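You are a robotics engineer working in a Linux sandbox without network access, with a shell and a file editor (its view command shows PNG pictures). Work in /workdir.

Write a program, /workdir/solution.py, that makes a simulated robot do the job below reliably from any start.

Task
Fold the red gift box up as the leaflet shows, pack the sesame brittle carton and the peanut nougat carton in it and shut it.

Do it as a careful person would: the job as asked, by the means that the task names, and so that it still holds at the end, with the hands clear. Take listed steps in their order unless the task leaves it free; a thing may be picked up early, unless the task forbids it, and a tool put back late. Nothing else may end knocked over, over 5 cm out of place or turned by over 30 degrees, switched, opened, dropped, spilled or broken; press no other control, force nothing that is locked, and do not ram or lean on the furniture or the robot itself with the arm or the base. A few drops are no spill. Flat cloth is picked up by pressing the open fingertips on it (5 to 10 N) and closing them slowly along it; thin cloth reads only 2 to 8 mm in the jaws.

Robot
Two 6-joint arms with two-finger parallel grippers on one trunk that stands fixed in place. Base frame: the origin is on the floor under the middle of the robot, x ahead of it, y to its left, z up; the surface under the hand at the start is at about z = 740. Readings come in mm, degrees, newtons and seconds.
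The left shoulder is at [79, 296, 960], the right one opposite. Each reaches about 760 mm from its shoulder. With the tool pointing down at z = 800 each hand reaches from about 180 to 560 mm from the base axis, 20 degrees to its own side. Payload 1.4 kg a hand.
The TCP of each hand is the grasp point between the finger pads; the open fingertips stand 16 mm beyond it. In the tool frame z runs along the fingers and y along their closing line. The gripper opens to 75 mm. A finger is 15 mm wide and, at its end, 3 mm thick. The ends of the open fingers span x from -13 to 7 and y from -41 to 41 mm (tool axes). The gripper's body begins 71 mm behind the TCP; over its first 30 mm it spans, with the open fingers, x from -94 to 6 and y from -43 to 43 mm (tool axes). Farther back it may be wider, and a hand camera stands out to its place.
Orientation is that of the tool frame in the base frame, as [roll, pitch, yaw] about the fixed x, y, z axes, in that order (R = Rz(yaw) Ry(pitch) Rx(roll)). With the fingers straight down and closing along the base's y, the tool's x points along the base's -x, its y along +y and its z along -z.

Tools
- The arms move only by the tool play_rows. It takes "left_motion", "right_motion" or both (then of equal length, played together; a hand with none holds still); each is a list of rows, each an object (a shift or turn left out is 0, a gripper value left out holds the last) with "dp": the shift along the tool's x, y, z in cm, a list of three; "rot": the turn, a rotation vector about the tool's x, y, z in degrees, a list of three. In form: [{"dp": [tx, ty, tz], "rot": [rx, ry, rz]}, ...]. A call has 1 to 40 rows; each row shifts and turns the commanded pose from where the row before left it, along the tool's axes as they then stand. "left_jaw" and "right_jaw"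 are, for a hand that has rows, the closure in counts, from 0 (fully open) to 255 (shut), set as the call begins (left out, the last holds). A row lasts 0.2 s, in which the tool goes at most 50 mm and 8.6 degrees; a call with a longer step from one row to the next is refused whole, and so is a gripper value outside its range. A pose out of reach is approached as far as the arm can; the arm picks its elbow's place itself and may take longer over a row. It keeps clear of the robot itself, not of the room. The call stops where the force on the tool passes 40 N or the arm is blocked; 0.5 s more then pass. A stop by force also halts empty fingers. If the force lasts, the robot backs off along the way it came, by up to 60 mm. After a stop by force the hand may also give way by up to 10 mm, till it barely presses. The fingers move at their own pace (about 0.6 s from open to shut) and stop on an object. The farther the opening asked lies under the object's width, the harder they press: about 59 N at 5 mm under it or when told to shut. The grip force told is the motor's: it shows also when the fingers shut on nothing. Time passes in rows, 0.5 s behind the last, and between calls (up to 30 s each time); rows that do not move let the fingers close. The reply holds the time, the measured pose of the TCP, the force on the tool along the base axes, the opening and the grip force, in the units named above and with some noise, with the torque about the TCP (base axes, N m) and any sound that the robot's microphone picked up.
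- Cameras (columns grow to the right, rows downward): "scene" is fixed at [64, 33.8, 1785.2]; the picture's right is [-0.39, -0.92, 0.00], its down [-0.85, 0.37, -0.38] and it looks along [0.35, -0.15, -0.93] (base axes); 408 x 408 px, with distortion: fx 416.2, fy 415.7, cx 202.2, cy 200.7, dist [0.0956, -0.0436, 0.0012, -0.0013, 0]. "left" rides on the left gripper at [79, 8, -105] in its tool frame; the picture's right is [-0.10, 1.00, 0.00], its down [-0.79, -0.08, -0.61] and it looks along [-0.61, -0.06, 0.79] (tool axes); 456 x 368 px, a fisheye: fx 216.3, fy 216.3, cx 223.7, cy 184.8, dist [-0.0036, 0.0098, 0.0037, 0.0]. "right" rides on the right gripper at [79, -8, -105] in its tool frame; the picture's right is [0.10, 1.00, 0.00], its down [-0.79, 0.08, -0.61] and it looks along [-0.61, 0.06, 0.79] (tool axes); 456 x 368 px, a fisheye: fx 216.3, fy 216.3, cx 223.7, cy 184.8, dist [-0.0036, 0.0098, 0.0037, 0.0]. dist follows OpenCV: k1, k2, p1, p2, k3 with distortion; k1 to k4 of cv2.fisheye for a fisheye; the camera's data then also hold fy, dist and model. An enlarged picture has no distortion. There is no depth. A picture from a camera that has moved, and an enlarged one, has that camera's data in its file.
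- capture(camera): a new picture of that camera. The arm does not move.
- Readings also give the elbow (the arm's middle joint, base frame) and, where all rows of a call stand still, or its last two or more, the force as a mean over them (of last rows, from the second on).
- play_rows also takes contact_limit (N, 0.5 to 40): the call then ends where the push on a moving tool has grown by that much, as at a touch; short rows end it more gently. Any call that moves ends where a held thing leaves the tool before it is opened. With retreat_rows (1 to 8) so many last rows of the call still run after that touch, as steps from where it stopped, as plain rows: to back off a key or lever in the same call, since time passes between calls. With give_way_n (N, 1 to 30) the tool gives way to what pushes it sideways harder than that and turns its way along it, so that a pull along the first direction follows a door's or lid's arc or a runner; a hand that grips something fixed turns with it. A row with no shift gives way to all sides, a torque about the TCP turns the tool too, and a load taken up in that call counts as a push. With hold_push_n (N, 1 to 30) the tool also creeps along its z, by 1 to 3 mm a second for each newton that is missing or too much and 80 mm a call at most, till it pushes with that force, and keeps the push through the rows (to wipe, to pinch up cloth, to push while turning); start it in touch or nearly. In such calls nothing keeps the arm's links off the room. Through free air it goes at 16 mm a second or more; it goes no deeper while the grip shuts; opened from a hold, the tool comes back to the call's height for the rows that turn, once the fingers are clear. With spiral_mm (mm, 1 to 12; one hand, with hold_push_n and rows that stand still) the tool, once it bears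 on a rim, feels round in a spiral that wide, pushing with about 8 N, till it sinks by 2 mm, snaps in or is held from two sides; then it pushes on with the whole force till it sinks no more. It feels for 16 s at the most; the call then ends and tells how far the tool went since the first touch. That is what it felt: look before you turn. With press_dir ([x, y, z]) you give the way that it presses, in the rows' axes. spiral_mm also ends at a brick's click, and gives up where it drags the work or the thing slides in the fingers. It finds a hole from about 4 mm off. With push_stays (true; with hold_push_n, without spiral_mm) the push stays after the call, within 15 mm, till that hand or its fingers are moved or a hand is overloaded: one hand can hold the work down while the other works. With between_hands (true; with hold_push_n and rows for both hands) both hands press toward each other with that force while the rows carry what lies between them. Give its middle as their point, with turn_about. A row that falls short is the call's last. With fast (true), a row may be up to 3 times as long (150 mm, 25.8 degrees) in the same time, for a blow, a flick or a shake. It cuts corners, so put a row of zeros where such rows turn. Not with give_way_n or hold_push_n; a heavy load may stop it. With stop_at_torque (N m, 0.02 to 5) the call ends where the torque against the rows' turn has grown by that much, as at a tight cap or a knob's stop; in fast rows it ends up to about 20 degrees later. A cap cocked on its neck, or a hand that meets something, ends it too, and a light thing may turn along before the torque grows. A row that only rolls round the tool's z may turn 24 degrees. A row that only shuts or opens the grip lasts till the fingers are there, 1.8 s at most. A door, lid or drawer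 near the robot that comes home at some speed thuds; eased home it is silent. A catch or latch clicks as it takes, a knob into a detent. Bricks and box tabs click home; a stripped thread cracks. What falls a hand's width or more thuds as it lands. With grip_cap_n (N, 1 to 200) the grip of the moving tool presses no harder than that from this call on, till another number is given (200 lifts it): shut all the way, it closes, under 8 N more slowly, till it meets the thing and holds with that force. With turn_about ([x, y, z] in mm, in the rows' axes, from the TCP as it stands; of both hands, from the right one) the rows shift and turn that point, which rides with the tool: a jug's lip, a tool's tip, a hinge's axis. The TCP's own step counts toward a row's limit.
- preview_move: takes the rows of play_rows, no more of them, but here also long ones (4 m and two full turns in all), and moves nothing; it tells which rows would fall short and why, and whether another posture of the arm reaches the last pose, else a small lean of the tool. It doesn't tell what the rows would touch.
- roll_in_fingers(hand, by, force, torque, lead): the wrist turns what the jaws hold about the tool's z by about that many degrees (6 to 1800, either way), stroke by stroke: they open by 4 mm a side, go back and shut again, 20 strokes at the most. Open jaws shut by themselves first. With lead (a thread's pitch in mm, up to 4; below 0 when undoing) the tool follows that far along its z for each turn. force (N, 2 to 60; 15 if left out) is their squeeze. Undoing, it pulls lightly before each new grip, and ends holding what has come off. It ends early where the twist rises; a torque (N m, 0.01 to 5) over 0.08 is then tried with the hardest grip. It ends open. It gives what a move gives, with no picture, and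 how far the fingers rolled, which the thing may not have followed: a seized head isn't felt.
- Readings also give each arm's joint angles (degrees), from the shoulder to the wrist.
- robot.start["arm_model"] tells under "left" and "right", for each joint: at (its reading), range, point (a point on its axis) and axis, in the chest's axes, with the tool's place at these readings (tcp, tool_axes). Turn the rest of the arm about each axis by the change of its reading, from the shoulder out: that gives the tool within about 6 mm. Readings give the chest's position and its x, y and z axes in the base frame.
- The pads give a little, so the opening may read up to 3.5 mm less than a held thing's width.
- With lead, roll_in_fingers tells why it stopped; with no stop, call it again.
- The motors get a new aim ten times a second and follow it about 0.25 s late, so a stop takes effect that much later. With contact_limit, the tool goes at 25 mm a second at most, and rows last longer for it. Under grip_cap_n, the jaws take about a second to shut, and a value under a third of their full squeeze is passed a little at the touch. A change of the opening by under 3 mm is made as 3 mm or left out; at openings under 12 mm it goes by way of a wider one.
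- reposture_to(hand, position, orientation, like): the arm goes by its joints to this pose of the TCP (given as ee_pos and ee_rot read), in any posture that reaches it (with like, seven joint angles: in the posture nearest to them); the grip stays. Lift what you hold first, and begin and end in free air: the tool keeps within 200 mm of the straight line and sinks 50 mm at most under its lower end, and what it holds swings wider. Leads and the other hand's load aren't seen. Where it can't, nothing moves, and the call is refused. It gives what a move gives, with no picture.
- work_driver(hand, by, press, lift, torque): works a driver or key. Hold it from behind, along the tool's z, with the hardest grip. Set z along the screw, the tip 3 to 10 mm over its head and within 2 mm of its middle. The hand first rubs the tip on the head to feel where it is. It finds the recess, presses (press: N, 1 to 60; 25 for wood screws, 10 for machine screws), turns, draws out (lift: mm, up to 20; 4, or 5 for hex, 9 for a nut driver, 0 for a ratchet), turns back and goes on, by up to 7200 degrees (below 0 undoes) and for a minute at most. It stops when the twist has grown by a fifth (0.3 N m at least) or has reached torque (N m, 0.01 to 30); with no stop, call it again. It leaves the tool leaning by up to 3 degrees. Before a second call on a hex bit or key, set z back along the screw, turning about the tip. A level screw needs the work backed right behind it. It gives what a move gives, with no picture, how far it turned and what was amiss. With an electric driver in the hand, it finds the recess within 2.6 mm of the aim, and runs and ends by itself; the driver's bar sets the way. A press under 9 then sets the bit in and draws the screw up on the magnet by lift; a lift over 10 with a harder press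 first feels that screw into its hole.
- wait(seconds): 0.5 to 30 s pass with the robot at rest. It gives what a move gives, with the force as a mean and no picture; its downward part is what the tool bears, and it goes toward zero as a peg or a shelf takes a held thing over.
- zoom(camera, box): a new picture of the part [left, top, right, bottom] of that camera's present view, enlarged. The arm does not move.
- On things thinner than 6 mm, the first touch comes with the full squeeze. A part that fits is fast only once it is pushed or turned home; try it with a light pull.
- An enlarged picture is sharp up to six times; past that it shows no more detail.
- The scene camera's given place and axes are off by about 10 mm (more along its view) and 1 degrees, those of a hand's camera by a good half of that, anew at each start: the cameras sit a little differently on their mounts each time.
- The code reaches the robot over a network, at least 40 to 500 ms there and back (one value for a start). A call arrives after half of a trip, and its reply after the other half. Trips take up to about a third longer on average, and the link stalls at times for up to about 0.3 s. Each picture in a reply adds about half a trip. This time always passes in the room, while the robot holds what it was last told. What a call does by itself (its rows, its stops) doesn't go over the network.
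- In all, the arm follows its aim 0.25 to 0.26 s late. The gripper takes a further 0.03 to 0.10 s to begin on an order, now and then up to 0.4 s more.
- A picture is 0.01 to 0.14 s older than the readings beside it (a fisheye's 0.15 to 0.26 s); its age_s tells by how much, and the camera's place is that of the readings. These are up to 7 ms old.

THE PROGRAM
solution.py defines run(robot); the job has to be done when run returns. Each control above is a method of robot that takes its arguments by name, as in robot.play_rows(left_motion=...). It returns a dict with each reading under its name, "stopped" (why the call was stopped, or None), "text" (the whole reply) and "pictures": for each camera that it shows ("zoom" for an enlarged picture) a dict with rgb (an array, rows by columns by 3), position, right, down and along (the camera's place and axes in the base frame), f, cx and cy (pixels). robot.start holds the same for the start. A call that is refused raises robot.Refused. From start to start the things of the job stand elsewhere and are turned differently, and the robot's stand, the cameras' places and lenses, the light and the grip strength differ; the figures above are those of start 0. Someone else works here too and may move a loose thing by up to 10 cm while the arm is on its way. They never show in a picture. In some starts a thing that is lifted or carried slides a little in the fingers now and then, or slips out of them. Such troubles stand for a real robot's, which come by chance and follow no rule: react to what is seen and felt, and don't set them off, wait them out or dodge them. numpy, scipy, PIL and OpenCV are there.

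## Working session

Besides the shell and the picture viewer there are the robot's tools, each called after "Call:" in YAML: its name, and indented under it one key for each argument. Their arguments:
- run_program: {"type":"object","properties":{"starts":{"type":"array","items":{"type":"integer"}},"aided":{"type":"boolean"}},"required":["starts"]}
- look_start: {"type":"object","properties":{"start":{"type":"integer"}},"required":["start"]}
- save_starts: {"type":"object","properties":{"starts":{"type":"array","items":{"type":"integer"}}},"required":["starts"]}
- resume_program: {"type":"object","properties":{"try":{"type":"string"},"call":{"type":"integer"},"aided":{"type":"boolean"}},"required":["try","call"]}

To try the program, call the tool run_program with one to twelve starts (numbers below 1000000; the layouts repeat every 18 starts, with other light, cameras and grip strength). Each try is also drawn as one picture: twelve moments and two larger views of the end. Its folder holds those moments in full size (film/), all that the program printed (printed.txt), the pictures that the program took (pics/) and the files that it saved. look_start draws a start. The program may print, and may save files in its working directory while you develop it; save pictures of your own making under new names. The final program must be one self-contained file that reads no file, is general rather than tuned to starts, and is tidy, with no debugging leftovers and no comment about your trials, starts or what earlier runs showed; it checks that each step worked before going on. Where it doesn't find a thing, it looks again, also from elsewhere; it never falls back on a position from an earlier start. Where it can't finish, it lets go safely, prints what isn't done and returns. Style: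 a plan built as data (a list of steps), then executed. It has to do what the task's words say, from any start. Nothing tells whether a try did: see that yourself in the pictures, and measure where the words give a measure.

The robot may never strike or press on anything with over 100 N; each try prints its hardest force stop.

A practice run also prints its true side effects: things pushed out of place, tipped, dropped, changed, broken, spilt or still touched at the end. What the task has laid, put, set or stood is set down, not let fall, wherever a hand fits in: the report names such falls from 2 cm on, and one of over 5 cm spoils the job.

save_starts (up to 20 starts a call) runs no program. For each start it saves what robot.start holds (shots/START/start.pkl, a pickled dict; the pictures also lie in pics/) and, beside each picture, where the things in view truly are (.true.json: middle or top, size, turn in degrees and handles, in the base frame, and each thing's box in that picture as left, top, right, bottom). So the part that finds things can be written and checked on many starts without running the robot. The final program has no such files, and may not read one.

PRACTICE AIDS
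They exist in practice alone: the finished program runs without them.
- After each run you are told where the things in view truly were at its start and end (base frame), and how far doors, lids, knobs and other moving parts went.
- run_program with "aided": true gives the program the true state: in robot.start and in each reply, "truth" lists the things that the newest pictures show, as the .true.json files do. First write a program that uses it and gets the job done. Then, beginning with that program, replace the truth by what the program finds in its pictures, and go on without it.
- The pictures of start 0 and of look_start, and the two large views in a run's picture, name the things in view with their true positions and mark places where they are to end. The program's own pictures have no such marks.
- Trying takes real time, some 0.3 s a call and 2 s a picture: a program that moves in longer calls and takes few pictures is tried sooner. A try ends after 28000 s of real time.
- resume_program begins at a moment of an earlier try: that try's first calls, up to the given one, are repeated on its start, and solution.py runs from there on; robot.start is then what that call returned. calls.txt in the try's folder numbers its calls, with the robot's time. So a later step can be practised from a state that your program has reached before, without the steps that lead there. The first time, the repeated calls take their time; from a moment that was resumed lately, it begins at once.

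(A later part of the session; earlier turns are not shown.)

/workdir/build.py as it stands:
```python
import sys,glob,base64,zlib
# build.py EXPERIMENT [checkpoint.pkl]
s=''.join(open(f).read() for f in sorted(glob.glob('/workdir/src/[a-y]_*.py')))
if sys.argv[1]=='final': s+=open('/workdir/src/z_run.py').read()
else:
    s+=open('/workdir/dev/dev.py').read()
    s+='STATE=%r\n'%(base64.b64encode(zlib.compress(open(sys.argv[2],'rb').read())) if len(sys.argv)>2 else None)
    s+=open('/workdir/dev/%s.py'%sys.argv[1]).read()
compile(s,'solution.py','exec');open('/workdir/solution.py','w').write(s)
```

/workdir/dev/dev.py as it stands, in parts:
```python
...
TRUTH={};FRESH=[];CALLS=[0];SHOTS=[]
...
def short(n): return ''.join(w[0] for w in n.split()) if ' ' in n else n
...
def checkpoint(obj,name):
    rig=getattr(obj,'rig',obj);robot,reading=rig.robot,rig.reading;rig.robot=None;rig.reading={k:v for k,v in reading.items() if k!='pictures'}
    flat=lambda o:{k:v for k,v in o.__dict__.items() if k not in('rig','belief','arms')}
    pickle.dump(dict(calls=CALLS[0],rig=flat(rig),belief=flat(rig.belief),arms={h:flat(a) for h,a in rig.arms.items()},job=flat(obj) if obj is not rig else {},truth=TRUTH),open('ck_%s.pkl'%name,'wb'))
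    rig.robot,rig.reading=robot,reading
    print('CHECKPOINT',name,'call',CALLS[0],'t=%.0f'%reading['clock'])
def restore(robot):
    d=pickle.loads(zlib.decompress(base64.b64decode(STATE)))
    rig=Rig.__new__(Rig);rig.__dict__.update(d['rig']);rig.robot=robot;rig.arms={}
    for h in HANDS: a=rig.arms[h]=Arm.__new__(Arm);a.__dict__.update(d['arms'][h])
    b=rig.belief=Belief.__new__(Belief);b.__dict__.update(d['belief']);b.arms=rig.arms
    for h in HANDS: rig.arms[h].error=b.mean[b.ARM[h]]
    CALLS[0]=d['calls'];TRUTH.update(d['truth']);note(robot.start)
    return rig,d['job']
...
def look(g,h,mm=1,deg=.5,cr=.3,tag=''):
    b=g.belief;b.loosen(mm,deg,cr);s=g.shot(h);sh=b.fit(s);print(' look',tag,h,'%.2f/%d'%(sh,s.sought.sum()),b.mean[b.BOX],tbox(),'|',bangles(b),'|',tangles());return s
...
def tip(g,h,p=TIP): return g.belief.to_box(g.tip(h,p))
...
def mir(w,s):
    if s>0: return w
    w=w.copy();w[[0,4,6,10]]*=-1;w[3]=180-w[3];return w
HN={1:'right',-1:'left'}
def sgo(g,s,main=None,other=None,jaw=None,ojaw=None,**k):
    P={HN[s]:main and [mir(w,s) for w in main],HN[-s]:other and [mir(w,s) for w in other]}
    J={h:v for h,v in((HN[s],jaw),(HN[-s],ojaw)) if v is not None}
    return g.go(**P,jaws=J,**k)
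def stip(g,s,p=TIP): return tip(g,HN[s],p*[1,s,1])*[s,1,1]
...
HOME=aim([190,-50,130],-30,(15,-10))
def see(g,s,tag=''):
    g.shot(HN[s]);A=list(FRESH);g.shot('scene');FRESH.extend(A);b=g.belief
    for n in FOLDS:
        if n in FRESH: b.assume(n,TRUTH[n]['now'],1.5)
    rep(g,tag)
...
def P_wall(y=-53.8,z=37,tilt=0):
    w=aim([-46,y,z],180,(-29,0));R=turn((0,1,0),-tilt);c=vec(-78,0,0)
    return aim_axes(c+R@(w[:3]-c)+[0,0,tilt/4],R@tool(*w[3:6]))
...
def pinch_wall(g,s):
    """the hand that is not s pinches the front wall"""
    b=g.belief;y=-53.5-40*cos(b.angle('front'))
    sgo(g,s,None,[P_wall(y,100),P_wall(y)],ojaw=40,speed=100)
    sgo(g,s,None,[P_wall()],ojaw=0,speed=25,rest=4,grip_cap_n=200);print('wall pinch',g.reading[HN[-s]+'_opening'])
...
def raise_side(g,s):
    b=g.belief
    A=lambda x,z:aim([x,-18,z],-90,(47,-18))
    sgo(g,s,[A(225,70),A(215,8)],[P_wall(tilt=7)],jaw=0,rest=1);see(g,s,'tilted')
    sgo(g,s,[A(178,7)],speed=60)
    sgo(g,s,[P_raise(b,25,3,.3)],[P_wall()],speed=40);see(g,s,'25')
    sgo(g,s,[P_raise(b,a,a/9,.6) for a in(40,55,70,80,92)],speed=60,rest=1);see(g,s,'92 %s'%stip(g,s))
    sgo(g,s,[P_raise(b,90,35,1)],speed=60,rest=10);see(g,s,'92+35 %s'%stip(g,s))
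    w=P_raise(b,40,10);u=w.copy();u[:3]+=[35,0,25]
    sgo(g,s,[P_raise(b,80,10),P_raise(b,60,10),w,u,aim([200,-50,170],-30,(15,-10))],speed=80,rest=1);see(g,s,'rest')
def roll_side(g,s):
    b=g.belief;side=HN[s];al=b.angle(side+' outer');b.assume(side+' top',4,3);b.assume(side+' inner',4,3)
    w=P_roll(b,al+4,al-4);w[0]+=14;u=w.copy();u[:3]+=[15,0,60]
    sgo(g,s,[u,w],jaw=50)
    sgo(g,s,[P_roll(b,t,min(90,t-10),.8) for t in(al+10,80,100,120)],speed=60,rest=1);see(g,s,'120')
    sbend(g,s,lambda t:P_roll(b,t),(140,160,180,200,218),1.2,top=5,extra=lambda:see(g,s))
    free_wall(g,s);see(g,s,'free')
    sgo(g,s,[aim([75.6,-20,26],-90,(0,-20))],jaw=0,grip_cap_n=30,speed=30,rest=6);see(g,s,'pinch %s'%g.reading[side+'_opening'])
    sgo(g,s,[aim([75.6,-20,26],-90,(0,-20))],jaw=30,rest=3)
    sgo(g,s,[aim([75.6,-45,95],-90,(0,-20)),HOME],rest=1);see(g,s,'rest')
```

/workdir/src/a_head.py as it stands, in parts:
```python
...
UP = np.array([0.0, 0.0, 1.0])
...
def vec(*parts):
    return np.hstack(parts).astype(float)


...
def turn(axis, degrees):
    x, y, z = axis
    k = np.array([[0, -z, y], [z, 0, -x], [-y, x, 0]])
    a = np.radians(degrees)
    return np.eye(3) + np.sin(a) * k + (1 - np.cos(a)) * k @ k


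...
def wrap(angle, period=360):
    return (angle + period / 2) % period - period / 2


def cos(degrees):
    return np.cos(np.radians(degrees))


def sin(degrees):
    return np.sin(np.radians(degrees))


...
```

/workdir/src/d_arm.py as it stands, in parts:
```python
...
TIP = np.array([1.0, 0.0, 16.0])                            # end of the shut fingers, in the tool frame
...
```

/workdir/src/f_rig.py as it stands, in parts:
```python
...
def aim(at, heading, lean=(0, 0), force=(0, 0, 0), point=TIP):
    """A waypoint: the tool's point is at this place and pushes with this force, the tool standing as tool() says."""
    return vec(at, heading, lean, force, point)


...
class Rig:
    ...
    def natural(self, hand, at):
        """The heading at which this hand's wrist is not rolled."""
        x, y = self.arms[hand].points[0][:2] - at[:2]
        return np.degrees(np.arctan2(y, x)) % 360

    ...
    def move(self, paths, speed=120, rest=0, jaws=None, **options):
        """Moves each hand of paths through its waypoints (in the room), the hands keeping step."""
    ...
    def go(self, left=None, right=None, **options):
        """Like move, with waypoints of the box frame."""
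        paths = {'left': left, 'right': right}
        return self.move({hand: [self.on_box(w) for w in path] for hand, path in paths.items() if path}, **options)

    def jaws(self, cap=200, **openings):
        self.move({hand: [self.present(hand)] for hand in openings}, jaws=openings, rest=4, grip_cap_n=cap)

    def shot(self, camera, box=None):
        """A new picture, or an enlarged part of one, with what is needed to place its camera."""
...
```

View /workdir/pics/m0.png

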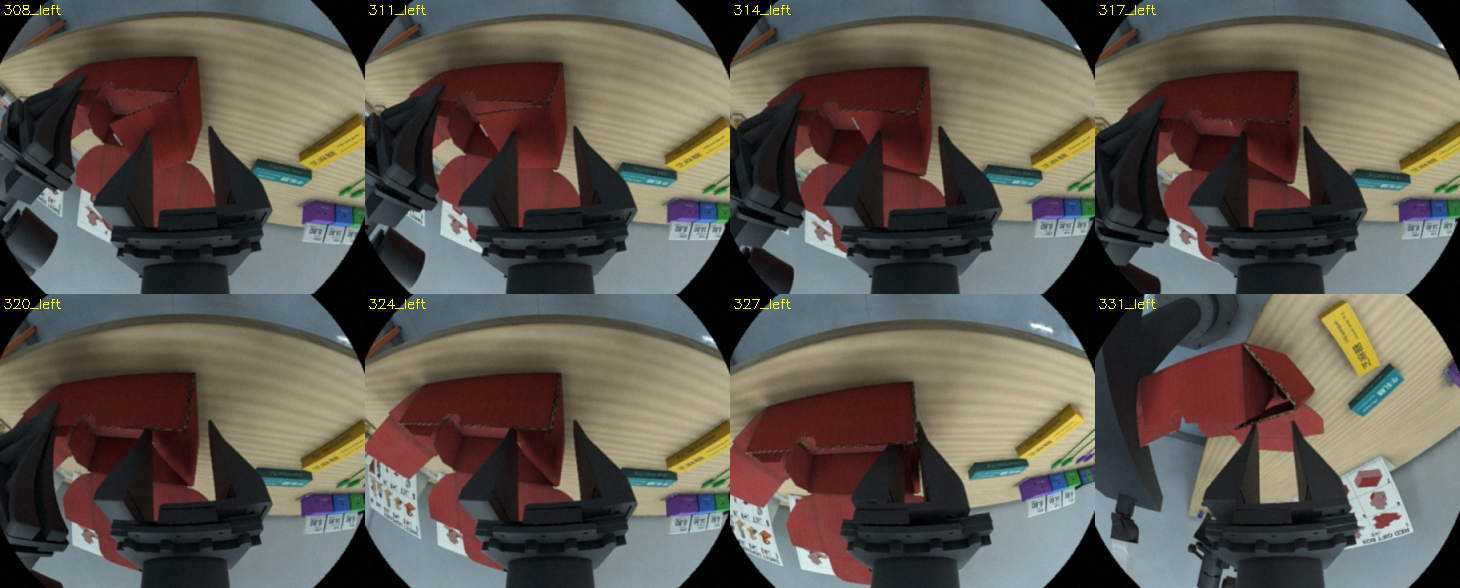

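```bash
cd /workdir && sed -n '243,250p;280,290p' runs/043_start14/calls.txt | cut -c1-250; python3 - <<'E'
import cv2
a=cv2.imread('/workdir/runs/043_start14/pics/327_left.png')[90:290,130:330];b=cv2.imread('/workdir/runs/043_start14/pics/324_left.png')[90:290,130:330]
cv2.imwrite('/workdir/pics/m0.png',cv2.resize(cv2.hconcat([b,a]),None,fx=3,fy=3,interpolation=cv2.INTER_CUBIC))
E
cat runs/043_start14/pics/327_left.json | head -c 600
```

```text
243 390.8 s capture
244 394.9 s play_rows
245 395.1 s capture
246 395.3 s capture
247 396.6 s play_rows
248 398.2 s play_rows
249 398.4 s capture
250 398.6 s capture
280 428.8 s play_rows
281 431.7 s play_rows
282 431.9 s capture
283 432.1 s capture
284 434.7 s play_rows
285 434.9 s capture
286 435.1 s capture
287 436.9 s play_rows
288 440.8 s play_rows
289 441.0 s capture
290 441.2 s capture
{"position": [249.9, 77.6, 849.9], "right": [0.0595, 0.9964, 0.0607], "down": [0.5613, -0.0838, 0.8234], "along": [0.8255, -0.015, -0.5642], "f": 216.3, "cx": 223.7, "cy": 184.8, "fy": 216.3, "dist": [-0.0036, 0.0098, 0.0037, 0.0], "model": "fisheye", "age_s": 0.22}
```

View /workdir/pics/m0.png

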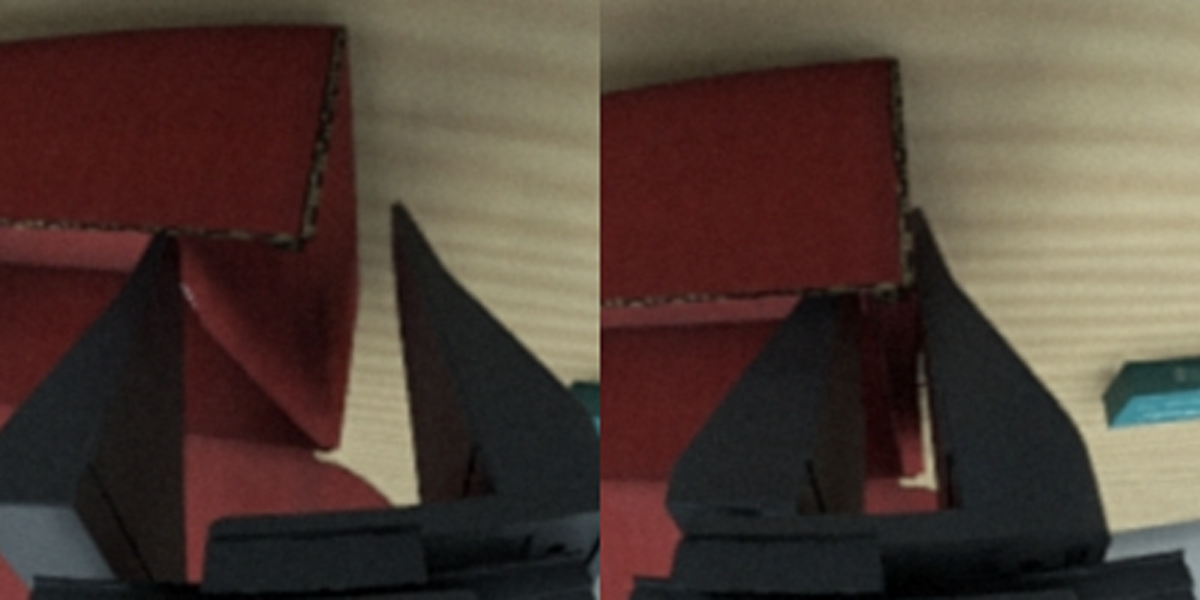

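```bash
cd /workdir && python3 - <<'E'
s=open('dev/dev.py').read()
s=s.replace("[A(225,70),A(215,8)],[P_wall(tilt=7)]","[A(225,70),A(212,14)],[P_wall(tilt=7)]").replace("[A(178,7)]","[A(182,14)]")
i=s.index("    sgo(g,s,[aim([75.6,-20,26],-90,(0,-20))],jaw=0,grip_cap_n=30");s=s[:i]+'''def geo(g,*names):
    t=TRUTH['red gift box'];R=turn(UP,t['yaw']);c=vec(t['centre'])*[1,1,0]+[0,0,740]
    print('     ',' '.join('%s%s'%(short(n),(vec(TRUTH[n]['centre'])-c)@R) for n in names if n in FRESH),'op',g.reading['left_opening'],g.reading['left_grip_force'],g.reading['right_opening'],g.reading['right_grip_force'])
'''
open('dev/dev.py','w').write(s)
E
cat > dev/i4.py <<'E'
def run(robot):
    g,_=restore(robot);b=g.belief;s=-1
    roll_side(g,s);checkpoint(g,'rolled')
    N=('left outer','left top','left inner');geo(g,*N)
    W=lambda x=75.6,z=26:aim([x,-20,z],-90,(0,-20))
    for op,cap in((30,30),(20,30),(14,30),(9,30),(0,10),(0,30),(0,200)):
        sgo(g,s,[W(76-op/2+3 if op>10 else 75.6)],jaw=op,grip_cap_n=cap,speed=30,rest=6);see(g,s,'%s %s %s'%(op,cap,stip(g,s)));geo(g,*N)
    g.shot('left',[150,110,310,250])
    sgo(g,s,[W()],jaw=14,rest=4);see(g,s,'open');geo(g,*N)
E
python3 build.py i4 runs/043_start14/ck_outer2.pkl
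```

```text
(no output)
```

Call:
resume_program:
  try: "043_start14"
  call: 260
  aided: true

```text
start 14: the program ran to its end; ended at 452 s after 48 calls; force stops 1, the hardest at 40 N; side effects: gift box left side is still touched; gift box left inner is still touched; picture: runs/044_start14/film.png
truly, at the start (base frame, mm): red gift box middle [423.0, 9.0, 741.0], turned -83.0 degrees; sesame brittle carton middle [407.0, 272.0, 749.0], turned 161.0 degrees; red gift box inside top [427.0, 9.0, 742.0], turned -83.0 degrees; peanut nougat carton middle [515.0, 231.0, 749.0], turned -90.0 degrees; price ticket middle [436.0, -440.0, 768.0], turned -90.0 degrees; ticket rest middle [435.0, -440.0, 749.0], turned -90.0 degrees; catch cup middle [385.0, -549.0, 757.0], turned -82.0 degrees; wheel housing middle [515.0, -540.0, 783.0], turned -96.0 degrees; red gift box left inner wall middle [403.0, 177.0, 741.0], turned to 0.0 degrees (shut 90.0, open 0.0); red gift box left wall top middle [406.0, 147.0, 741.0], turned to 0.0 degrees (shut 90.0, open 0.0); red gift box left front ear middle [331.0, 98.0, 741.0], turned to -0.0 degrees (shut 90.0, open 0.0); red gift box left outer wall middle [410.0, 116.0, 741.0], turned to -0.0 degrees (shut 90.0, open 0.0); green lead middle [422.0, 440.0, 742.0]; dispenser stand middle [483.0, -680.0, 790.0], turned -90.0 degrees; red gift box left back ear middle [491.0, 117.0, 741.0], turned to 0.0 degrees (shut 90.0, open 0.0); red gift box front wall middle [342.0, -1.0, 741.0], turned to 0.0 degrees (shut 90.0, open 0.0)
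truly, at the end (base frame, mm): red gift box middle [383.0, 0.0, 741.0], turned -88.0 degrees; sesame brittle carton middle [407.0, 272.0, 749.0], turned 161.0 degrees; red gift box inside top [387.0, 0.0, 742.0], turned -88.0 degrees; peanut nougat carton middle [515.0, 231.0, 749.0], turned -90.0 degrees; red gift box left front ear middle [349.0, 75.0, 770.0], turned to 89.4 degrees (shut 90.0, open 0.0); red gift box left inner wall middle [381.0, 69.0, 772.0], turned to 94.3 degrees (shut 90.0, open 0.0); red gift box left outer wall middle [380.0, 79.0, 770.0], turned to 89.1 degrees (shut 90.0, open 0.0); red gift box left wall top middle [380.0, 77.0, 800.0], turned to 75.1 degrees (shut 90.0, open 0.0); red gift box front wall middle [328.0, -2.0, 770.0], turned to 87.2 degrees (shut 90.0, open 0.0); red gift box right inner wall middle [389.0, -140.0, 808.0], turned to 1.0 degrees (shut 90.0, open 0.0); red gift box back wall middle [440.0, 2.0, 770.0], turned to 84.2 degrees (shut 90.0, open 0.0); red gift box left lid wing middle [469.0, 95.0, 843.0], turned to 0.6 degrees (shut 90.0, open 0.0); red gift box right wall top middle [388.0, -121.0, 783.0], turned to 7.1 degrees (shut 90.0, open 0.0); red gift box lid middle [472.0, 4.0, 842.0], turned to -28.2 degrees (shut 90.0, open 0.0); red gift box right front ear middle [355.0, -79.0, 769.0], turned to 85.3 degrees (shut 90.0, open 0.0); red gift box right back ear middle [419.0, -77.0, 771.0], turned to 83.7 degrees (shut 90.0, open 0.0)
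truly, parts that move: red gift box left inner wall turns from 90 (shut) to 0 (open) degrees: 0 at the start, 0 to 108.3 on the way, 94.3 at the end; red gift box left wall top turns from 90 (shut) to 0 (open) degrees: 0 at the start, -0.5 to 97.9 on the way, 75.1 at the end; red gift box left front ear turns from 90 (shut) to 0 (open) degrees: -0 at the start, -0 to 90 on the way, 89.4 at the end; red gift box left outer wall turns from 90 (shut) to 0 (open) degrees: -0 at the start, -0 to 90.4 on the way, 89.1 at the end; red gift box left back ear turns from 90 (shut) to 0 (open) degrees: 0 at the start, 0 to 90.2 on the way, 89.4 at the end; red gift box front wall turns from 90 (shut) to 0 (open) degrees: 0 at the start, 0 to 90.9 on the way, 87.2 at the end; red gift box right inner wall turns from 90 (shut) to 0 (open) degrees: 0.3 at the start, 0.3 to 13.7 on the way, 1 at the end; red gift box right wall top turns from 90 (shut) to 0 (open) degrees: -0.3 at the start, -0.3 to 19.8 on the way, 7.1 at the end
59. ] li[-51.    0.7  41. ] op 50.0 0.1 39.4 0.1
30 30 [ 67.6 -18.1  21.6] t=435  front=88.8 back=84.8 lid=-27.4 lo=90.3 lt=95.4 li=54.2 lfe=89.7 lbe=89.8 rt=7.4 ri=1.2 rfe=85.9 ([384.0, 0.0, 741.0], -89.0, 0)
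      lo[-79.   -0.6  30. ] lt[-76.   -0.7  59. ] li[-59.  -1.  34.] op 30.4 0.7 39.4 0.1
20 30 [ 71.9 -17.8  20.6] t=438  front=88.3 back=85.3 lid=-27.6 lo=89.8 lt=97.9 li=66.1 lfe=89.5 lbe=89.5 rt=7.3 ri=1.2 rfe=85.7 ([387.0, -1.0, 741.0], -87.0, 0)
      lo[-78.1   0.1  30. ] lt[-76.1  -0.   59. ] li[-65.1   0.4  31. ] op 18.4 0.9 39.4 0.2
   >> 290 stopped in row 4 (left hand): the held thing left the tool; the commanded pose is now the measured one ['stopped in row 4 (left hand): the held thing left the tool; the commanded pose is now the measured one']
14 30 [ 72. -16.  22.] t=440  front=87.9 back=85.3 lid=-27.6 lo=89.2 lt=85.0 li=84.8 lfe=89.4 lbe=89.4 rt=7.3 ri=1.2 rfe=85.7 ([387.0, -4.0, 742.0], -88.0, 0)
      lo[-79.1  -0.2  31. ] lt[-76.1  -0.3  60. ] li[-69.1  -0.6  33. ] op 13.9 2.9 39.4 0.1
   >> 293 stopped in row 4 (left hand): the held thing left the tool; the commanded pose is now the measured one ['stopped in row 4 (left hand): the held thing left the tool; the commanded pose is now the measured one']
9 30 [ 76.3 -21.5  24.3] t=441  front=87.3 back=84.4 lid=-28.1 lo=89.8 lt=72.3 li=108.0 lfe=89.5 lbe=89.5 rt=7.1 ri=1.0 rfe=85.5 ([384.0, -3.0, 741.0], -87.0, 0)
      lo[-79.1   0.1  31. ] lt[-76.1  -0.   60. ] li[-74.1  -0.1  32. ] op 5.9 8.4 39.4 0.1
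0 10 [ 76.4 -21.5  25.1] t=444  front=87.2 back=84.3 lid=-28.2 lo=89.8 lt=72.2 li=108.0 lfe=89.5 lbe=89.5 rt=7.1 ri=1.0 rfe=85.4 ([384.0, -2.0, 741.0], -87.0, 0)
      lo[-78.1   0.1  31. ] lt[-75.1  -0.1  60. ] li[-73.1  -0.2  33. ] op 6.1 11.7 39.4 0.1
0 30 [ 75.7 -20.7  25.9] t=446  front=87.2 back=84.3 lid=-28.2 lo=89.8 lt=72.1 li=108.2 lfe=89.5 lbe=89.5 rt=7.1 ri=1.0 rfe=85.4 ([384.0, -3.0, 742.0], -87.0, 0)
      lo[-79.1   0.1  31. ] lt[-76.1  -0.   61. ] li[-74.1  -0.1  33. ] op 5.8 30.2 39.4 0.1
0 200 [ 76.3 -20.8  25.8] t=449  front=87.2 back=84.3 lid=-28.2 lo=89.8 lt=72.0 li=108.3 lfe=89.5 lbe=89.5 rt=7.1 ri=1.0 rfe=85.4 ([384.0, -2.0, 742.0], -87.0, 0)
      lo[-78.1   0.1  32. ] lt[-75.1  -0.1  61. ] li[-73.1  -0.2  33. ] op 5.6 53.7 39.4 0.1
open t=452  front=87.2 back=84.2 lid=-28.2 lo=89.1 lt=75.1 li=94.3 lfe=89.4 lbe=89.4 rt=7.1 ri=1.0 rfe=85.3 ([383.0, 0.0, 741.0], -88.0, 0)
      lo[-79.1  -0.2  30. ] lt[-77.1  -0.3  60. ] li[-69.    0.4  32. ] op 13.7 0.6 39.4 0.0
```

```bash
cd /workdir && grep CHECK runs/044_start14/printed.txt; cat > dev/i5.py <<'E'
def run(robot):
    g,_=restore(robot);b=g.belief;s=-1
    N=('left outer','left top','left inner')
    W=lambda x=75.6,z=26,f=0:aim([x,-20,z],-90,(0,-20),(0,0,-f))
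    sgo(g,s,[W(68,28)],jaw=26,speed=40)
    for op,cap,z,f in((0,6,28,0),(0,6,27,5),(0,6,26,10),(0,6,25,15),(0,6,24,20),(0,200,24,0)):
        sgo(g,s,[W(75.6,z,f)],jaw=op,grip_cap_n=cap,speed=30,rest=4);see(g,s,'%s %s %s'%(f,cap,stip(g,s)));geo(g,*N)
    sgo(g,s,[W()],jaw=20,rest=4);see(g,s,'open');geo(g,*N)
E
python3 build.py i5 runs/044_start14/ck_rolled.pkl
```

```text
CHECKPOINT rolled call 283 t=432
```

Call:
resume_program:
  try: "044_start14"
  call: 283
  aided: true

```text
start 14: the program ran to its end; ended at 453 s after 22 calls; force stops 0; side effects: gift box left side is still touched; gift box left inner is still touched; picture: runs/045_start14/film.png
truly, at the start (base frame, mm): red gift box middle [423.0, 9.0, 741.0], turned -83.0 degrees; sesame brittle carton middle [407.0, 272.0, 749.0], turned 161.0 degrees; red gift box inside top [427.0, 9.0, 742.0], turned -83.0 degrees; peanut nougat carton middle [515.0, 231.0, 749.0], turned -90.0 degrees; price ticket middle [436.0, -440.0, 768.0], turned -90.0 degrees; ticket rest middle [435.0, -440.0, 749.0], turned -90.0 degrees; catch cup middle [385.0, -549.0, 757.0], turned -82.0 degrees; wheel housing middle [515.0, -540.0, 783.0], turned -96.0 degrees; red gift box left inner wall middle [403.0, 177.0, 741.0], turned to 0.0 degrees (shut 90.0, open 0.0); red gift box left wall top middle [406.0, 147.0, 741.0], turned to 0.0 degrees (shut 90.0, open 0.0); red gift box left front ear middle [331.0, 98.0, 741.0], turned to -0.0 degrees (shut 90.0, open 0.0); red gift box left outer wall middle [410.0, 116.0, 741.0], turned to -0.0 degrees (shut 90.0, open 0.0); green lead middle [422.0, 440.0, 742.0]; dispenser stand middle [483.0, -680.0, 790.0], turned -90.0 degrees;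 red gift box left back ear middle [491.0, 117.0, 741.0], turned to 0.0 degrees (shut 90.0, open 0.0); red gift box front wall middle [342.0, -1.0, 741.0], turned to 0.0 degrees (shut 90.0, open 0.0)
truly, at the end (base frame, mm): red gift box middle [380.0, 8.0, 749.0], turned -87.0 degrees; sesame brittle carton middle [407.0, 272.0, 749.0], turned 161.0 degrees; peanut nougat carton middle [515.0, 231.0, 749.0], turned -90.0 degrees; red gift box left front ear middle [349.0, 82.0, 782.0], turned to 89.4 degrees (shut 90.0, open 0.0); red gift box left inner wall middle [381.0, 75.0, 782.0], turned to 93.0 degrees (shut 90.0, open 0.0); red gift box left outer wall middle [380.0, 86.0, 779.0], turned to 89.0 degrees (shut 90.0, open 0.0); red gift box left wall top middle [384.0, 84.0, 808.0], turned to 73.2 degrees (shut 90.0, open 0.0); red gift box front wall middle [329.0, 5.0, 784.0], turned to 87.2 degrees (shut 90.0, open 0.0); red gift box back wall middle [439.0, 10.0, 770.0], turned to 84.2 degrees (shut 90.0, open 0.0); red gift box right inner wall middle [395.0, -132.0, 814.0], turned to 1.0 degrees (shut 90.0, open 0.0); red gift box right wall top middle [391.0, -113.0, 790.0], turned to 7.1 degrees (shut 90.0, open 0.0); red gift box left lid wing middle [477.0, 102.0, 841.0], turned to 0.6 degrees (shut 90.0, open 0.0); red gift box right front ear middle [356.0, -72.0, 780.0], turned to 85.3 degrees (shut 90.0, open 0.0); red gift box lid middle [480.0, 11.0, 838.0], turned to -27.9 degrees (shut 90.0, open 0.0); red gift box right back ear middle [420.0, -69.0, 773.0], turned to 83.6 degrees (shut 90.0, open 0.0); red gift box right outer wall middle [387.0, -91.0, 768.0], turned to 45.2 degrees (shut 90.0, open 0.0)
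truly, parts that move: red gift box left inner wall turns from 90 (shut) to 0 (open) degrees: 0 at the start, 0 to 107.5 on the way, 93 at the end; red gift box left wall top turns from 90 (shut) to 0 (open) degrees: 0 at the start, 0 to 90.6 on the way, 73.2 at the end; red gift box left front ear turns from 90 (shut) to 0 (open) degrees: -0 at the start, -0 to 90 on the way, 89.4 at the end; red gift box left outer wall turns from 90 (shut) to 0 (open) degrees: -0 at the start, -0 to 90.3 on the way, 89 at the end; red gift box left back ear turns from 90 (shut) to 0 (open) degrees: 0 at the start, 0 to 90.2 on the way, 89.8 at the end; red gift box front wall turns from 90 (shut) to 0 (open) degrees: 0 at the start, 0 to 90.7 on the way, 87.2 at the end; red gift box right front ear turns from 90 (shut) to 0 (open) degrees: 87.6 at the start, 85.3 to 87.6 on the way, 85.3 at the end; red gift box right outer wall turns from 90 (shut) to 0 (open) degrees: 47.4 at the start, 45.2 to 47.4 on the way, 45.2 at the end
0 6 [ 75.6 -18.1  22.6] t=436  front=88.3 back=84.9 lid=-27.4 lo=90.2 lt=90.5 li=75.6 lfe=89.7 ro=46.4 rt=7.3 ri=1.2 rfe=85.8 rbe=84.1 ([385.0, 2.0, 741.0], -88.0, 0)
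      lo[-78.1  -0.3  30. ] lt[-75.1  -0.4  59. ] li[-66.1  -0.7  31. ] op 15.7 7.8 39.4 0.1
5 6 [ 75.6 -18.1  22.7] t=438  front=88.2 back=84.9 lid=-27.4 lo=90.1 lt=90.4 li=75.9 lfe=89.6 ro=46.4 rt=7.3 ri=1.2 rfe=85.8 rbe=84.1 ([385.0, 2.0, 741.0], -88.0, 0)
      lo[-78.1  -0.3  30. ] lt[-75.1  -0.4  59. ] li[-66.1  -0.7  31. ] op 15.5 6.9 39.4 0.0
10 6 [ 76.8 -18.4  21.9] t=441  front=88.2 back=84.9 lid=-27.4 lo=90.1 lt=90.3 li=76.0 lfe=89.6 ro=46.4 rt=7.3 ri=1.2 rfe=85.8 rbe=84.1 ([385.0, 2.0, 741.0], -88.0, 0)
      lo[-78.1  -0.3  30. ] lt[-75.1  -0.4  59. ] li[-66.1  -0.7  31. ] op 15.5 6.8 39.4 0.0
15 6 [ 76.5 -18.4  20.4] t=443  front=88.2 back=84.9 lid=-27.4 lo=90.1 lt=90.2 li=76.1 lfe=89.7 ro=46.4 rt=7.3 ri=1.2 rfe=85.8 rbe=84.1 ([385.0, 2.0, 741.0], -88.0, 0)
      lo[-78.1  -0.3  30. ] lt[-75.1  -0.4  59. ] li[-66.1  -0.7  31. ] op 15.7 8.2 39.4 0.1
20 6 [ 79.8 -23.6   7.1] t=446  front=87.9 back=84.5 lid=-27.4 lo=90.3 lt=81.9 li=87.7 lfe=89.8 ro=45.9 rt=7.3 ri=1.1 rfe=85.6 rbe=83.9 ([382.0, 4.0, 741.0], -87.0, 0)
      lo[-78.1   1.1  30. ] lt[-76.1   1.   59. ] li[-68.1   0.6  31. ] op 16.6 7.0 39.4 0.1
0 200 [ 79.4 -22.7   6.8] t=450  front=87.2 back=84.3 lid=-27.9 lo=90.1 lt=72.9 li=107.5 lfe=89.6 ro=45.3 rt=7.1 ri=1.0 rfe=85.3 rbe=83.6 ([382.0, 1.0, 742.0], -87.0, 0)
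      lo[-78.2  -0.9  32. ] lt[-76.1  -0.   61. ] li[-74.1  -0.1  33. ] op 5.4 53.9 39.4 0.0
open t=452  front=87.2 back=84.2 lid=-27.9 lo=89.0 lt=73.2 li=93.0 lfe=89.4 ro=45.2 rt=7.1 ri=1.0 rfe=85.3 rbe=83.6 ([380.0, 8.0, 749.0], -87.0, 7)
      lo[-77.9   4.1  39. ] lt[-75.7   8.   68. ] li[-66.9   4.5  42. ] op 20.5 0.2 39.4 0.0
```

```bash
cd /workdir && cat > dev/i5.py <<'E'
def run(robot):
    g,_=restore(robot);b=g.belief;s=-1
    N=('left outer','left top','left inner')
    W=lambda x=75.6,z=26,f=0:aim([x,-20,z],-90,(0,-20),(0,0,-f))
    sgo(g,s,[W(68,28)],jaw=26,speed=40)
    for op,cap,z,f in((0,200,28,0),(0,200,28,3),(0,7,28,5),(0,7,28,12),(0,7,28,16),(0,7,28,19),(0,7,28,22)):
        sgo(g,s,[W(75.6,z,f)],jaw=op,grip_cap_n=cap,speed=30,rest=4);see(g,s,'%s %s %s'%(f,cap,stip(g,s)));geo(g,*N)
        if stip(g,s)[2]<18: break
    z=stip(g,s)[2]
    sgo(g,s,[W(z=z)]);sgo(g,s,[W(z=z)],jaw=20,rest=4);see(g,s,'open');geo(g,*N)
E
python3 build.py i5 runs/044_start14/ck_rolled.pkl
```

```text
(no output)
```

Call:
resume_program:
  try: "044_start14"
  call: 283
  aided: true

```text
start 14: the program ran to its end; ended at 456 s after 26 calls; force stops 0; side effects: none; picture: runs/046_start14/film.png
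truly, at the start (base frame, mm): red gift box middle [423.0, 9.0, 741.0], turned -83.0 degrees; sesame brittle carton middle [407.0, 272.0, 749.0], turned 161.0 degrees; red gift box inside top [427.0, 9.0, 742.0], turned -83.0 degrees; peanut nougat carton middle [515.0, 231.0, 749.0], turned -90.0 degrees; price ticket middle [436.0, -440.0, 768.0], turned -90.0 degrees; ticket rest middle [435.0, -440.0, 749.0], turned -90.0 degrees; catch cup middle [385.0, -549.0, 757.0], turned -82.0 degrees; wheel housing middle [515.0, -540.0, 783.0], turned -96.0 degrees; red gift box left inner wall middle [403.0, 177.0, 741.0], turned to 0.0 degrees (shut 90.0, open 0.0); red gift box left wall top middle [406.0, 147.0, 741.0], turned to 0.0 degrees (shut 90.0, open 0.0); red gift box left front ear middle [331.0, 98.0, 741.0], turned to -0.0 degrees (shut 90.0, open 0.0); red gift box left outer wall middle [410.0, 116.0, 741.0], turned to -0.0 degrees (shut 90.0, open 0.0); green lead middle [422.0, 440.0, 742.0]; dispenser stand middle [483.0, -680.0, 790.0], turned -90.0 degrees; red gift box left back ear middle [491.0, 117.0, 741.0], turned to 0.0 degrees (shut 90.0, open 0.0); red gift box front wall middle [342.0, -1.0, 741.0], turned to 0.0 degrees (shut 90.0, open 0.0)
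truly, at the end (base frame, mm): red gift box middle [384.0, -2.0, 741.0], turned -87.0 degrees; sesame brittle carton middle [407.0, 272.0, 749.0], turned 161.0 degrees; red gift box inside top [388.0, -1.0, 742.0], turned -87.0 degrees; peanut nougat carton middle [515.0, 231.0, 749.0], turned -90.0 degrees; red gift box left front ear middle [349.0, 73.0, 769.0], turned to 89.5 degrees (shut 90.0, open 0.0); red gift box left outer wall middle [379.0, 77.0, 770.0], turned to 89.5 degrees (shut 90.0, open 0.0); red gift box left inner wall middle [380.0, 72.0, 771.0], turned to 91.5 degrees (shut 90.0, open 0.0); red gift box left wall top middle [379.0, 75.0, 799.0], turned to 88.9 degrees (shut 90.0, open 0.0); red gift box front wall middle [329.0, -5.0, 770.0], turned to 88.2 degrees (shut 90.0, open 0.0); red gift box right inner wall middle [391.0, -140.0, 809.0], turned to 1.1 degrees (shut 90.0, open 0.0); red gift box back wall middle [439.0, 1.0, 770.0], turned to 87.0 degrees (shut 90.0, open 0.0); red gift box left lid wing middle [462.0, 94.0, 845.0], turned to 0.6 degrees (shut 90.0, open 0.0); red gift box right wall top middle [390.0, -122.0, 784.0], turned to 7.3 degrees (shut 90.0, open 0.0); red gift box right front ear middle [357.0, -81.0, 769.0], turned to 85.4 degrees (shut 90.0, open 0.0); red gift box lid middle [467.0, 3.0, 844.0], turned to -27.6 degrees (shut 90.0, open 0.0); red gift box right back ear middle [419.0, -78.0, 770.0], turned to 84.0 degrees (shut 90.0, open 0.0)
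truly, parts that move: red gift box left inner wall turns from 90 (shut) to 0 (open) degrees: 0 at the start, 0 to 107.1 on the way, 91.5 at the end; red gift box left wall top turns from 90 (shut) to 0 (open) degrees: 0 at the start, 0 to 95 on the way, 88.9 at the end; red gift box left front ear turns from 90 (shut) to 0 (open) degrees: -0 at the start, -0 to 89.6 on the way, 89.5 at the end; red gift box left outer wall turns from 90 (shut) to 0 (open) degrees: -0 at the start, -0 to 90.1 on the way, 89.5 at the end; red gift box left back ear turns from 90 (shut) to 0 (open) degrees: 0 at the start, 0 to 0 on the way, 0 at the end; red gift box front wall turns from 90 (shut) to 0 (open) degrees: 0 at the start, 0 to 89.1 on the way, 88.2 at the end; red gift box back wall turns from 90 (shut) to 0 (open) degrees: 84.1 at the start, 84.1 to 87 on the way, 87 at the end; red gift box right inner wall turns from 90 (shut) to 0 (open) degrees: 1.2 at the start, 1.1 to 1.2 on the way, 1.1 at the end
0 200 [ 72.9 -17.1  24. ] t=436  front=88.2 back=84.6 lid=-27.4 lo=89.8 lt=73.1 li=107.1 lfe=89.5 rt=7.3 ri=1.2 rfe=85.7 rbe=84.0 ([386.0, -6.0, 741.0], -87.0, 0)
      lo[-79.1   0.1  30. ] lt[-76.1  -0.   60. ] li[-74.1   0.9  32. ] op 6.3 7.9 39.4 0.1
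3 200 [ 73.7 -17.   23.7] t=438  front=88.2 back=84.5 lid=-27.4 lo=89.8 lt=73.3 li=106.9 lfe=89.5 rt=7.3 ri=1.2 rfe=85.7 rbe=83.9 ([386.0, -5.0, 741.0], -87.0, 0)
      lo[-78.1   0.1  30. ] lt[-76.1  -0.   60. ] li[-73.1  -0.2  32. ] op 6.3 7.7 39.4 0.1
5 7 [ 74.1 -17.4  23.3] t=440  front=88.2 back=84.5 lid=-27.4 lo=89.8 lt=73.7 li=106.6 lfe=89.5 rt=7.3 ri=1.2 rfe=85.7 rbe=83.9 ([386.0, -5.0, 741.0], -87.0, 0)
      lo[-78.1   0.1  30. ] lt[-76.1  -0.   60. ] li[-74.1  -0.1  32. ] op 6.3 7.6 39.4 0.0
12 7 [ 74.6 -18.   22.3] t=443  front=88.2 back=84.5 lid=-27.4 lo=89.6 lt=82.6 li=97.8 lfe=89.5 rt=7.3 ri=1.2 rfe=85.7 rbe=83.9 ([386.0, -5.0, 741.0], -87.0, 0)
      lo[-78.1   0.1  30. ] lt[-76.1  -0.   59. ] li[-74.1  -0.1  31. ] op 6.5 7.8 39.4 0.1
   >> 297 None ['heard: click, click']
16 7 [ 75.1 -18.9  21. ] t=445  front=88.2 back=86.5 lid=-27.4 lo=89.6 lt=88.7 li=91.8 lfe=89.5 rt=7.3 ri=1.2 rfe=85.7 rbe=83.9 ([386.0, -5.0, 742.0], -87.0, 0)
      lo[-78.1   0.1  30. ] lt[-76.1  -0.   59. ] li[-74.1  -0.1  31. ] op 6.5 8.7 39.4 0.1
19 7 [ 75.5 -18.9  20.4] t=448  front=88.2 back=86.7 lid=-27.4 lo=89.6 lt=88.7 li=91.8 lfe=89.5 rt=7.3 ri=1.2 rfe=85.7 rbe=83.9 ([386.0, -5.0, 742.0], -87.0, 1)
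      lo[-79.1   0.1  30. ] lt[-77.1   0.   59. ] li[-74.1  -0.1  31. ] op 6.5 8.5 39.4 0.1
22 7 [ 76.1 -20.1  17.3] t=450  front=88.2 back=86.7 lid=-27.4 lo=89.6 lt=88.7 li=91.7 lfe=89.5 rt=7.3 ri=1.2 rfe=85.7 rbe=83.9 ([386.0, -5.0, 742.0], -87.0, 1)
      lo[-79.1   0.1  30. ] lt[-77.1   0.   59. ] li[-74.1  -0.1  31. ] op 6.5 8.8 39.4 0.0
open t=455  front=88.2 back=87.0 lid=-27.6 lo=89.5 lt=88.9 li=91.5 lfe=89.5 rt=7.3 ri=1.1 rfe=85.4 rbe=84.0 ([384.0, -2.0, 741.0], -87.0, 0)
      lo[-79.2  -0.9  30. ] lt[-77.2  -1.   59. ] li[-74.1  -0.1  31. ] op 20.3 0.0 39.4 0.0
```

```bash
cd /workdir && grep -A14 '"sesame' shots/14/pics/*scene.true.json | head -40 | tr -d '\n ' ; echo; cat >> dev/dev.py <<'E'
def lock(g,s):
    side=HN[s];N=[side+n for n in(' outer',' top',' inner')]
    W=lambda x=75.6,z=28,f=0:aim([x,-20,z],-90,(0,-20),(0,0,-f))
    sgo(g,s,[W(68)],jaw=26,speed=40)
    for k in range(3):
        sgo(g,s,[W()],jaw=k,grip_cap_n=200,speed=30,rest=4);print('squeeze',g.reading[side+'_opening'],g.reading[side+'_grip_force'])
        if g.reading[side+'_opening']<7.5: break
    for f in(4,13,17,20,23):
        sgo(g,s,[W(f=f)],jaw=0,grip_cap_n=7,speed=30,rest=3);print('press',f,stip(g,s),g.reading[side+'_opening'],g.reading[side+'_grip_force'])
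        if 'click' in g.reading['text']: break
    z=stip(g,s)[2]
    sgo(g,s,[W(z=z)]);sgo(g,s,[W(z=z)],jaw=24,rest=4);see(g,s,'open')
    sgo(g,s,[aim([75.6,-45,95],-90,(0,-20)),HOME],rest=1);see(g,s,'rest')
def pack(g,name,y,lean):
    t=TRUTH[name];c=vec(t['centre']);hd=t['yaw'];n=g.natural('left',c)-10;hd=n+wrap(hd-n,180)
    A=lambda z:aim([c[0],c[1],740+z],hd)
    g.move({'left':[A(130),A(40)]},jaws={'left':66},speed=150);g.move({'left':[A(7)]},speed=50,rest=1)
    g.jaws(20,left=0);print('grip',g.reading['left_opening'],g.reading['left_grip_force'])
    g.move({'left':[A(110)]})
    B=lambda z,dy=0,l=lean:aim([0,y+dy,z],180,(0,l),point=TIP-[0,0,2])
    z0=1.6+9*cos(lean)+20*abs(sin(lean))+1
    g.go(left=[B(110,-y,0),B(75,-y*.8)],rest=1);see(g,-1,'over');g.go(left=[B(45,-y*.3),B(z0+8)],speed=60);g.go(left=[B(z0)],speed=20,rest=1);print(tip(g,'left',TIP-[0,0,2]),z0)
    g.go(left=[B(z0)],jaws={'left':47},rest=3);g.go(left=[B(45,-y*.4),B(110,-y)],speed=80,rest=1);see(g,-1,'packed')
    tb=TRUTH['red gift box'];t=TRUTH[name];print(name,(vec(t['centre'])-tb['centre'])@turn(UP,tb['yaw']),t['yaw']-tb['yaw'],t.get('tilt'))
E
cat > dev/i6.py <<'E'
def run(robot):
    g,_=restore(robot);b=g.belief
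    lock(g,-1);look(g,'left',4,1);checkpoint(g,'inner1')
    pinch_wall(g,1);look(g,'right',4,1);roll_side(g,1);lock(g,1);look(g,'right',4,1);checkpoint(g,'inner2')
    pack(g,'sesame brittle carton',26,-17);pack(g,'peanut nougat carton',-23,8)
    g.go(left=[mir(HOME,-1)],rest=1);look(g,'left',3,1);checkpoint(g,'packed')
E
python3 build.py i6 runs/044_start14/ck_rolled.pkl
```

```text
{"time_s":0.0,"things":[{"name":"redgiftbox","centre":[423.0,9.0,741.0],"size":[156.0,107.0,2.0],"yaw":-83.0,"tilt":0,"foot_top_z":[740.0,742.0],"box":[183,194,230,241]},{"name":"sesamebrittlecarton","centre":[407.0,272.0,749.0],"size":[112.0,40.0,18.0],"yaw":161.0,"tilt":0,"foot_top_z":[740.0,758.0],"box":[185,287,243,323]},{"name":"redgiftboxinside","top":[427.0,9.0,742.0],"size":[117.0,81.0],"yaw":-83.0},{"name":"peanutnougatcarton","centre":[515.0,231.0,749.0],"size":[112.0,40.0,18.0],"yaw":-90.0,"tilt":0,"foot_top_z":[740.0,758.0],"box":[151,264,175,314]},{"name":"priceticket","centre":[436.0,-440.0,768.0],"size":[48.0,2.0,40.0],"yaw":-90.0,"tilt":3,"foot_top_z":[748.0,788.0]},{"name":"ticketrest","centre":[435.0,-440.0,749.0],"size":[72.0,44.0,18.0],"yaw":-90.0,"tilt":0,"foot_top_z":[740.0,758.0],"box":[196,116,209,130]},{"name":"catchcup","centre":[385.0,-549.0,757.0],"size":[54.0,105.0,34.0],"yaw":-82.0,"tilt":0,"foot_top_z":[740.0,774.0],"box":[201,97,231,113]},{"name":"wheelhousing","centre":[515.0,-540.0,783.0],"size":[56.0,74.0,87.0],"yaw":-96.0,"tilt":0,"foot_top_z":[740.0,827.0],"box":[169,84,192,113]},{"name":"redgiftboxleftinnerwall","centre":[403.0,177.0,741.0],"handles":[[400.0,198.0,741.0]],"moves":"turns","axis":[0.99,0.12,0.0],"pivot":[406.0,149.0,741.0],"now":0.0,"shut_open":[90.0,0.0],"box":[192,257,238,282]},{"name":"redgiftboxleftwalltop","centre":[406.0,147.0,741.0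],"moves":"turns","axis":[0.99,0.12,0.0],"pivot":[407.0,144.0,741.0],"now":0.0,"shut_open":[90.0,0.0],"box":[192,255,235,261]},{"name":"redgiftboxleftfrontear","centre":[331.0,98.0,741.0],"handles":[[333.0,116.0,741.0]],"moves":"turns","axis":[0.99,0.12,0.0],"pivot":[332.0,74.0,741.0],"now":-0.0,"shut_open":[90.0,0.0],"box":[233,241,254,252]},{"name":"redgiftboxleftouterwall","centre":[410.0,116.0,741.0],"moves":"turns","axis":[0.99,0.12,0.0],"pivot":[414.0,87.0,741.0],"now":-0.0,"shut_open":[90.0,0.0],"box":[188,237,237,260]},{"name":"greenlead","centre":[422.0,440.0,742.0],"corners":[[339.0,454.0,742.0],[340.0,422.0,742.0],[521.0,418.0,746.0],[521.0,462.0,745.0]],"top_z":746.0,"box":[149,378,259,411]},{"name":"dispenserstand","centre":[483.0,-680.0,790.0],"size":[120.0,155.0,100.0],"yaw":-90.0,"tilt":0,"foot_top_z":[740.0,840.0],"box":[171,63,211,99]},{"name":"redgiftboxleftbackear","centre":[491.0,117.0,741.0],"handles":[[485.0,135.0,741.0]],"moves":"turns","axis":[0.99,0.12,0.0],"pivot":[496.0,94.0,741.0],"now":0.0,"shut_open":[90.0,0.0],"box":[165,240,189,258]},{"name":"redgiftboxfrontwall","centre":[342.0,-1.0,741.0],"moves":"turns","axis":[-0.12,0.99,0.0],"pivot":[370.0,2.0,741.0],"now":0.0,"shut_open":[90.0,0.0],"box":[222,195,253,227]}]}
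```

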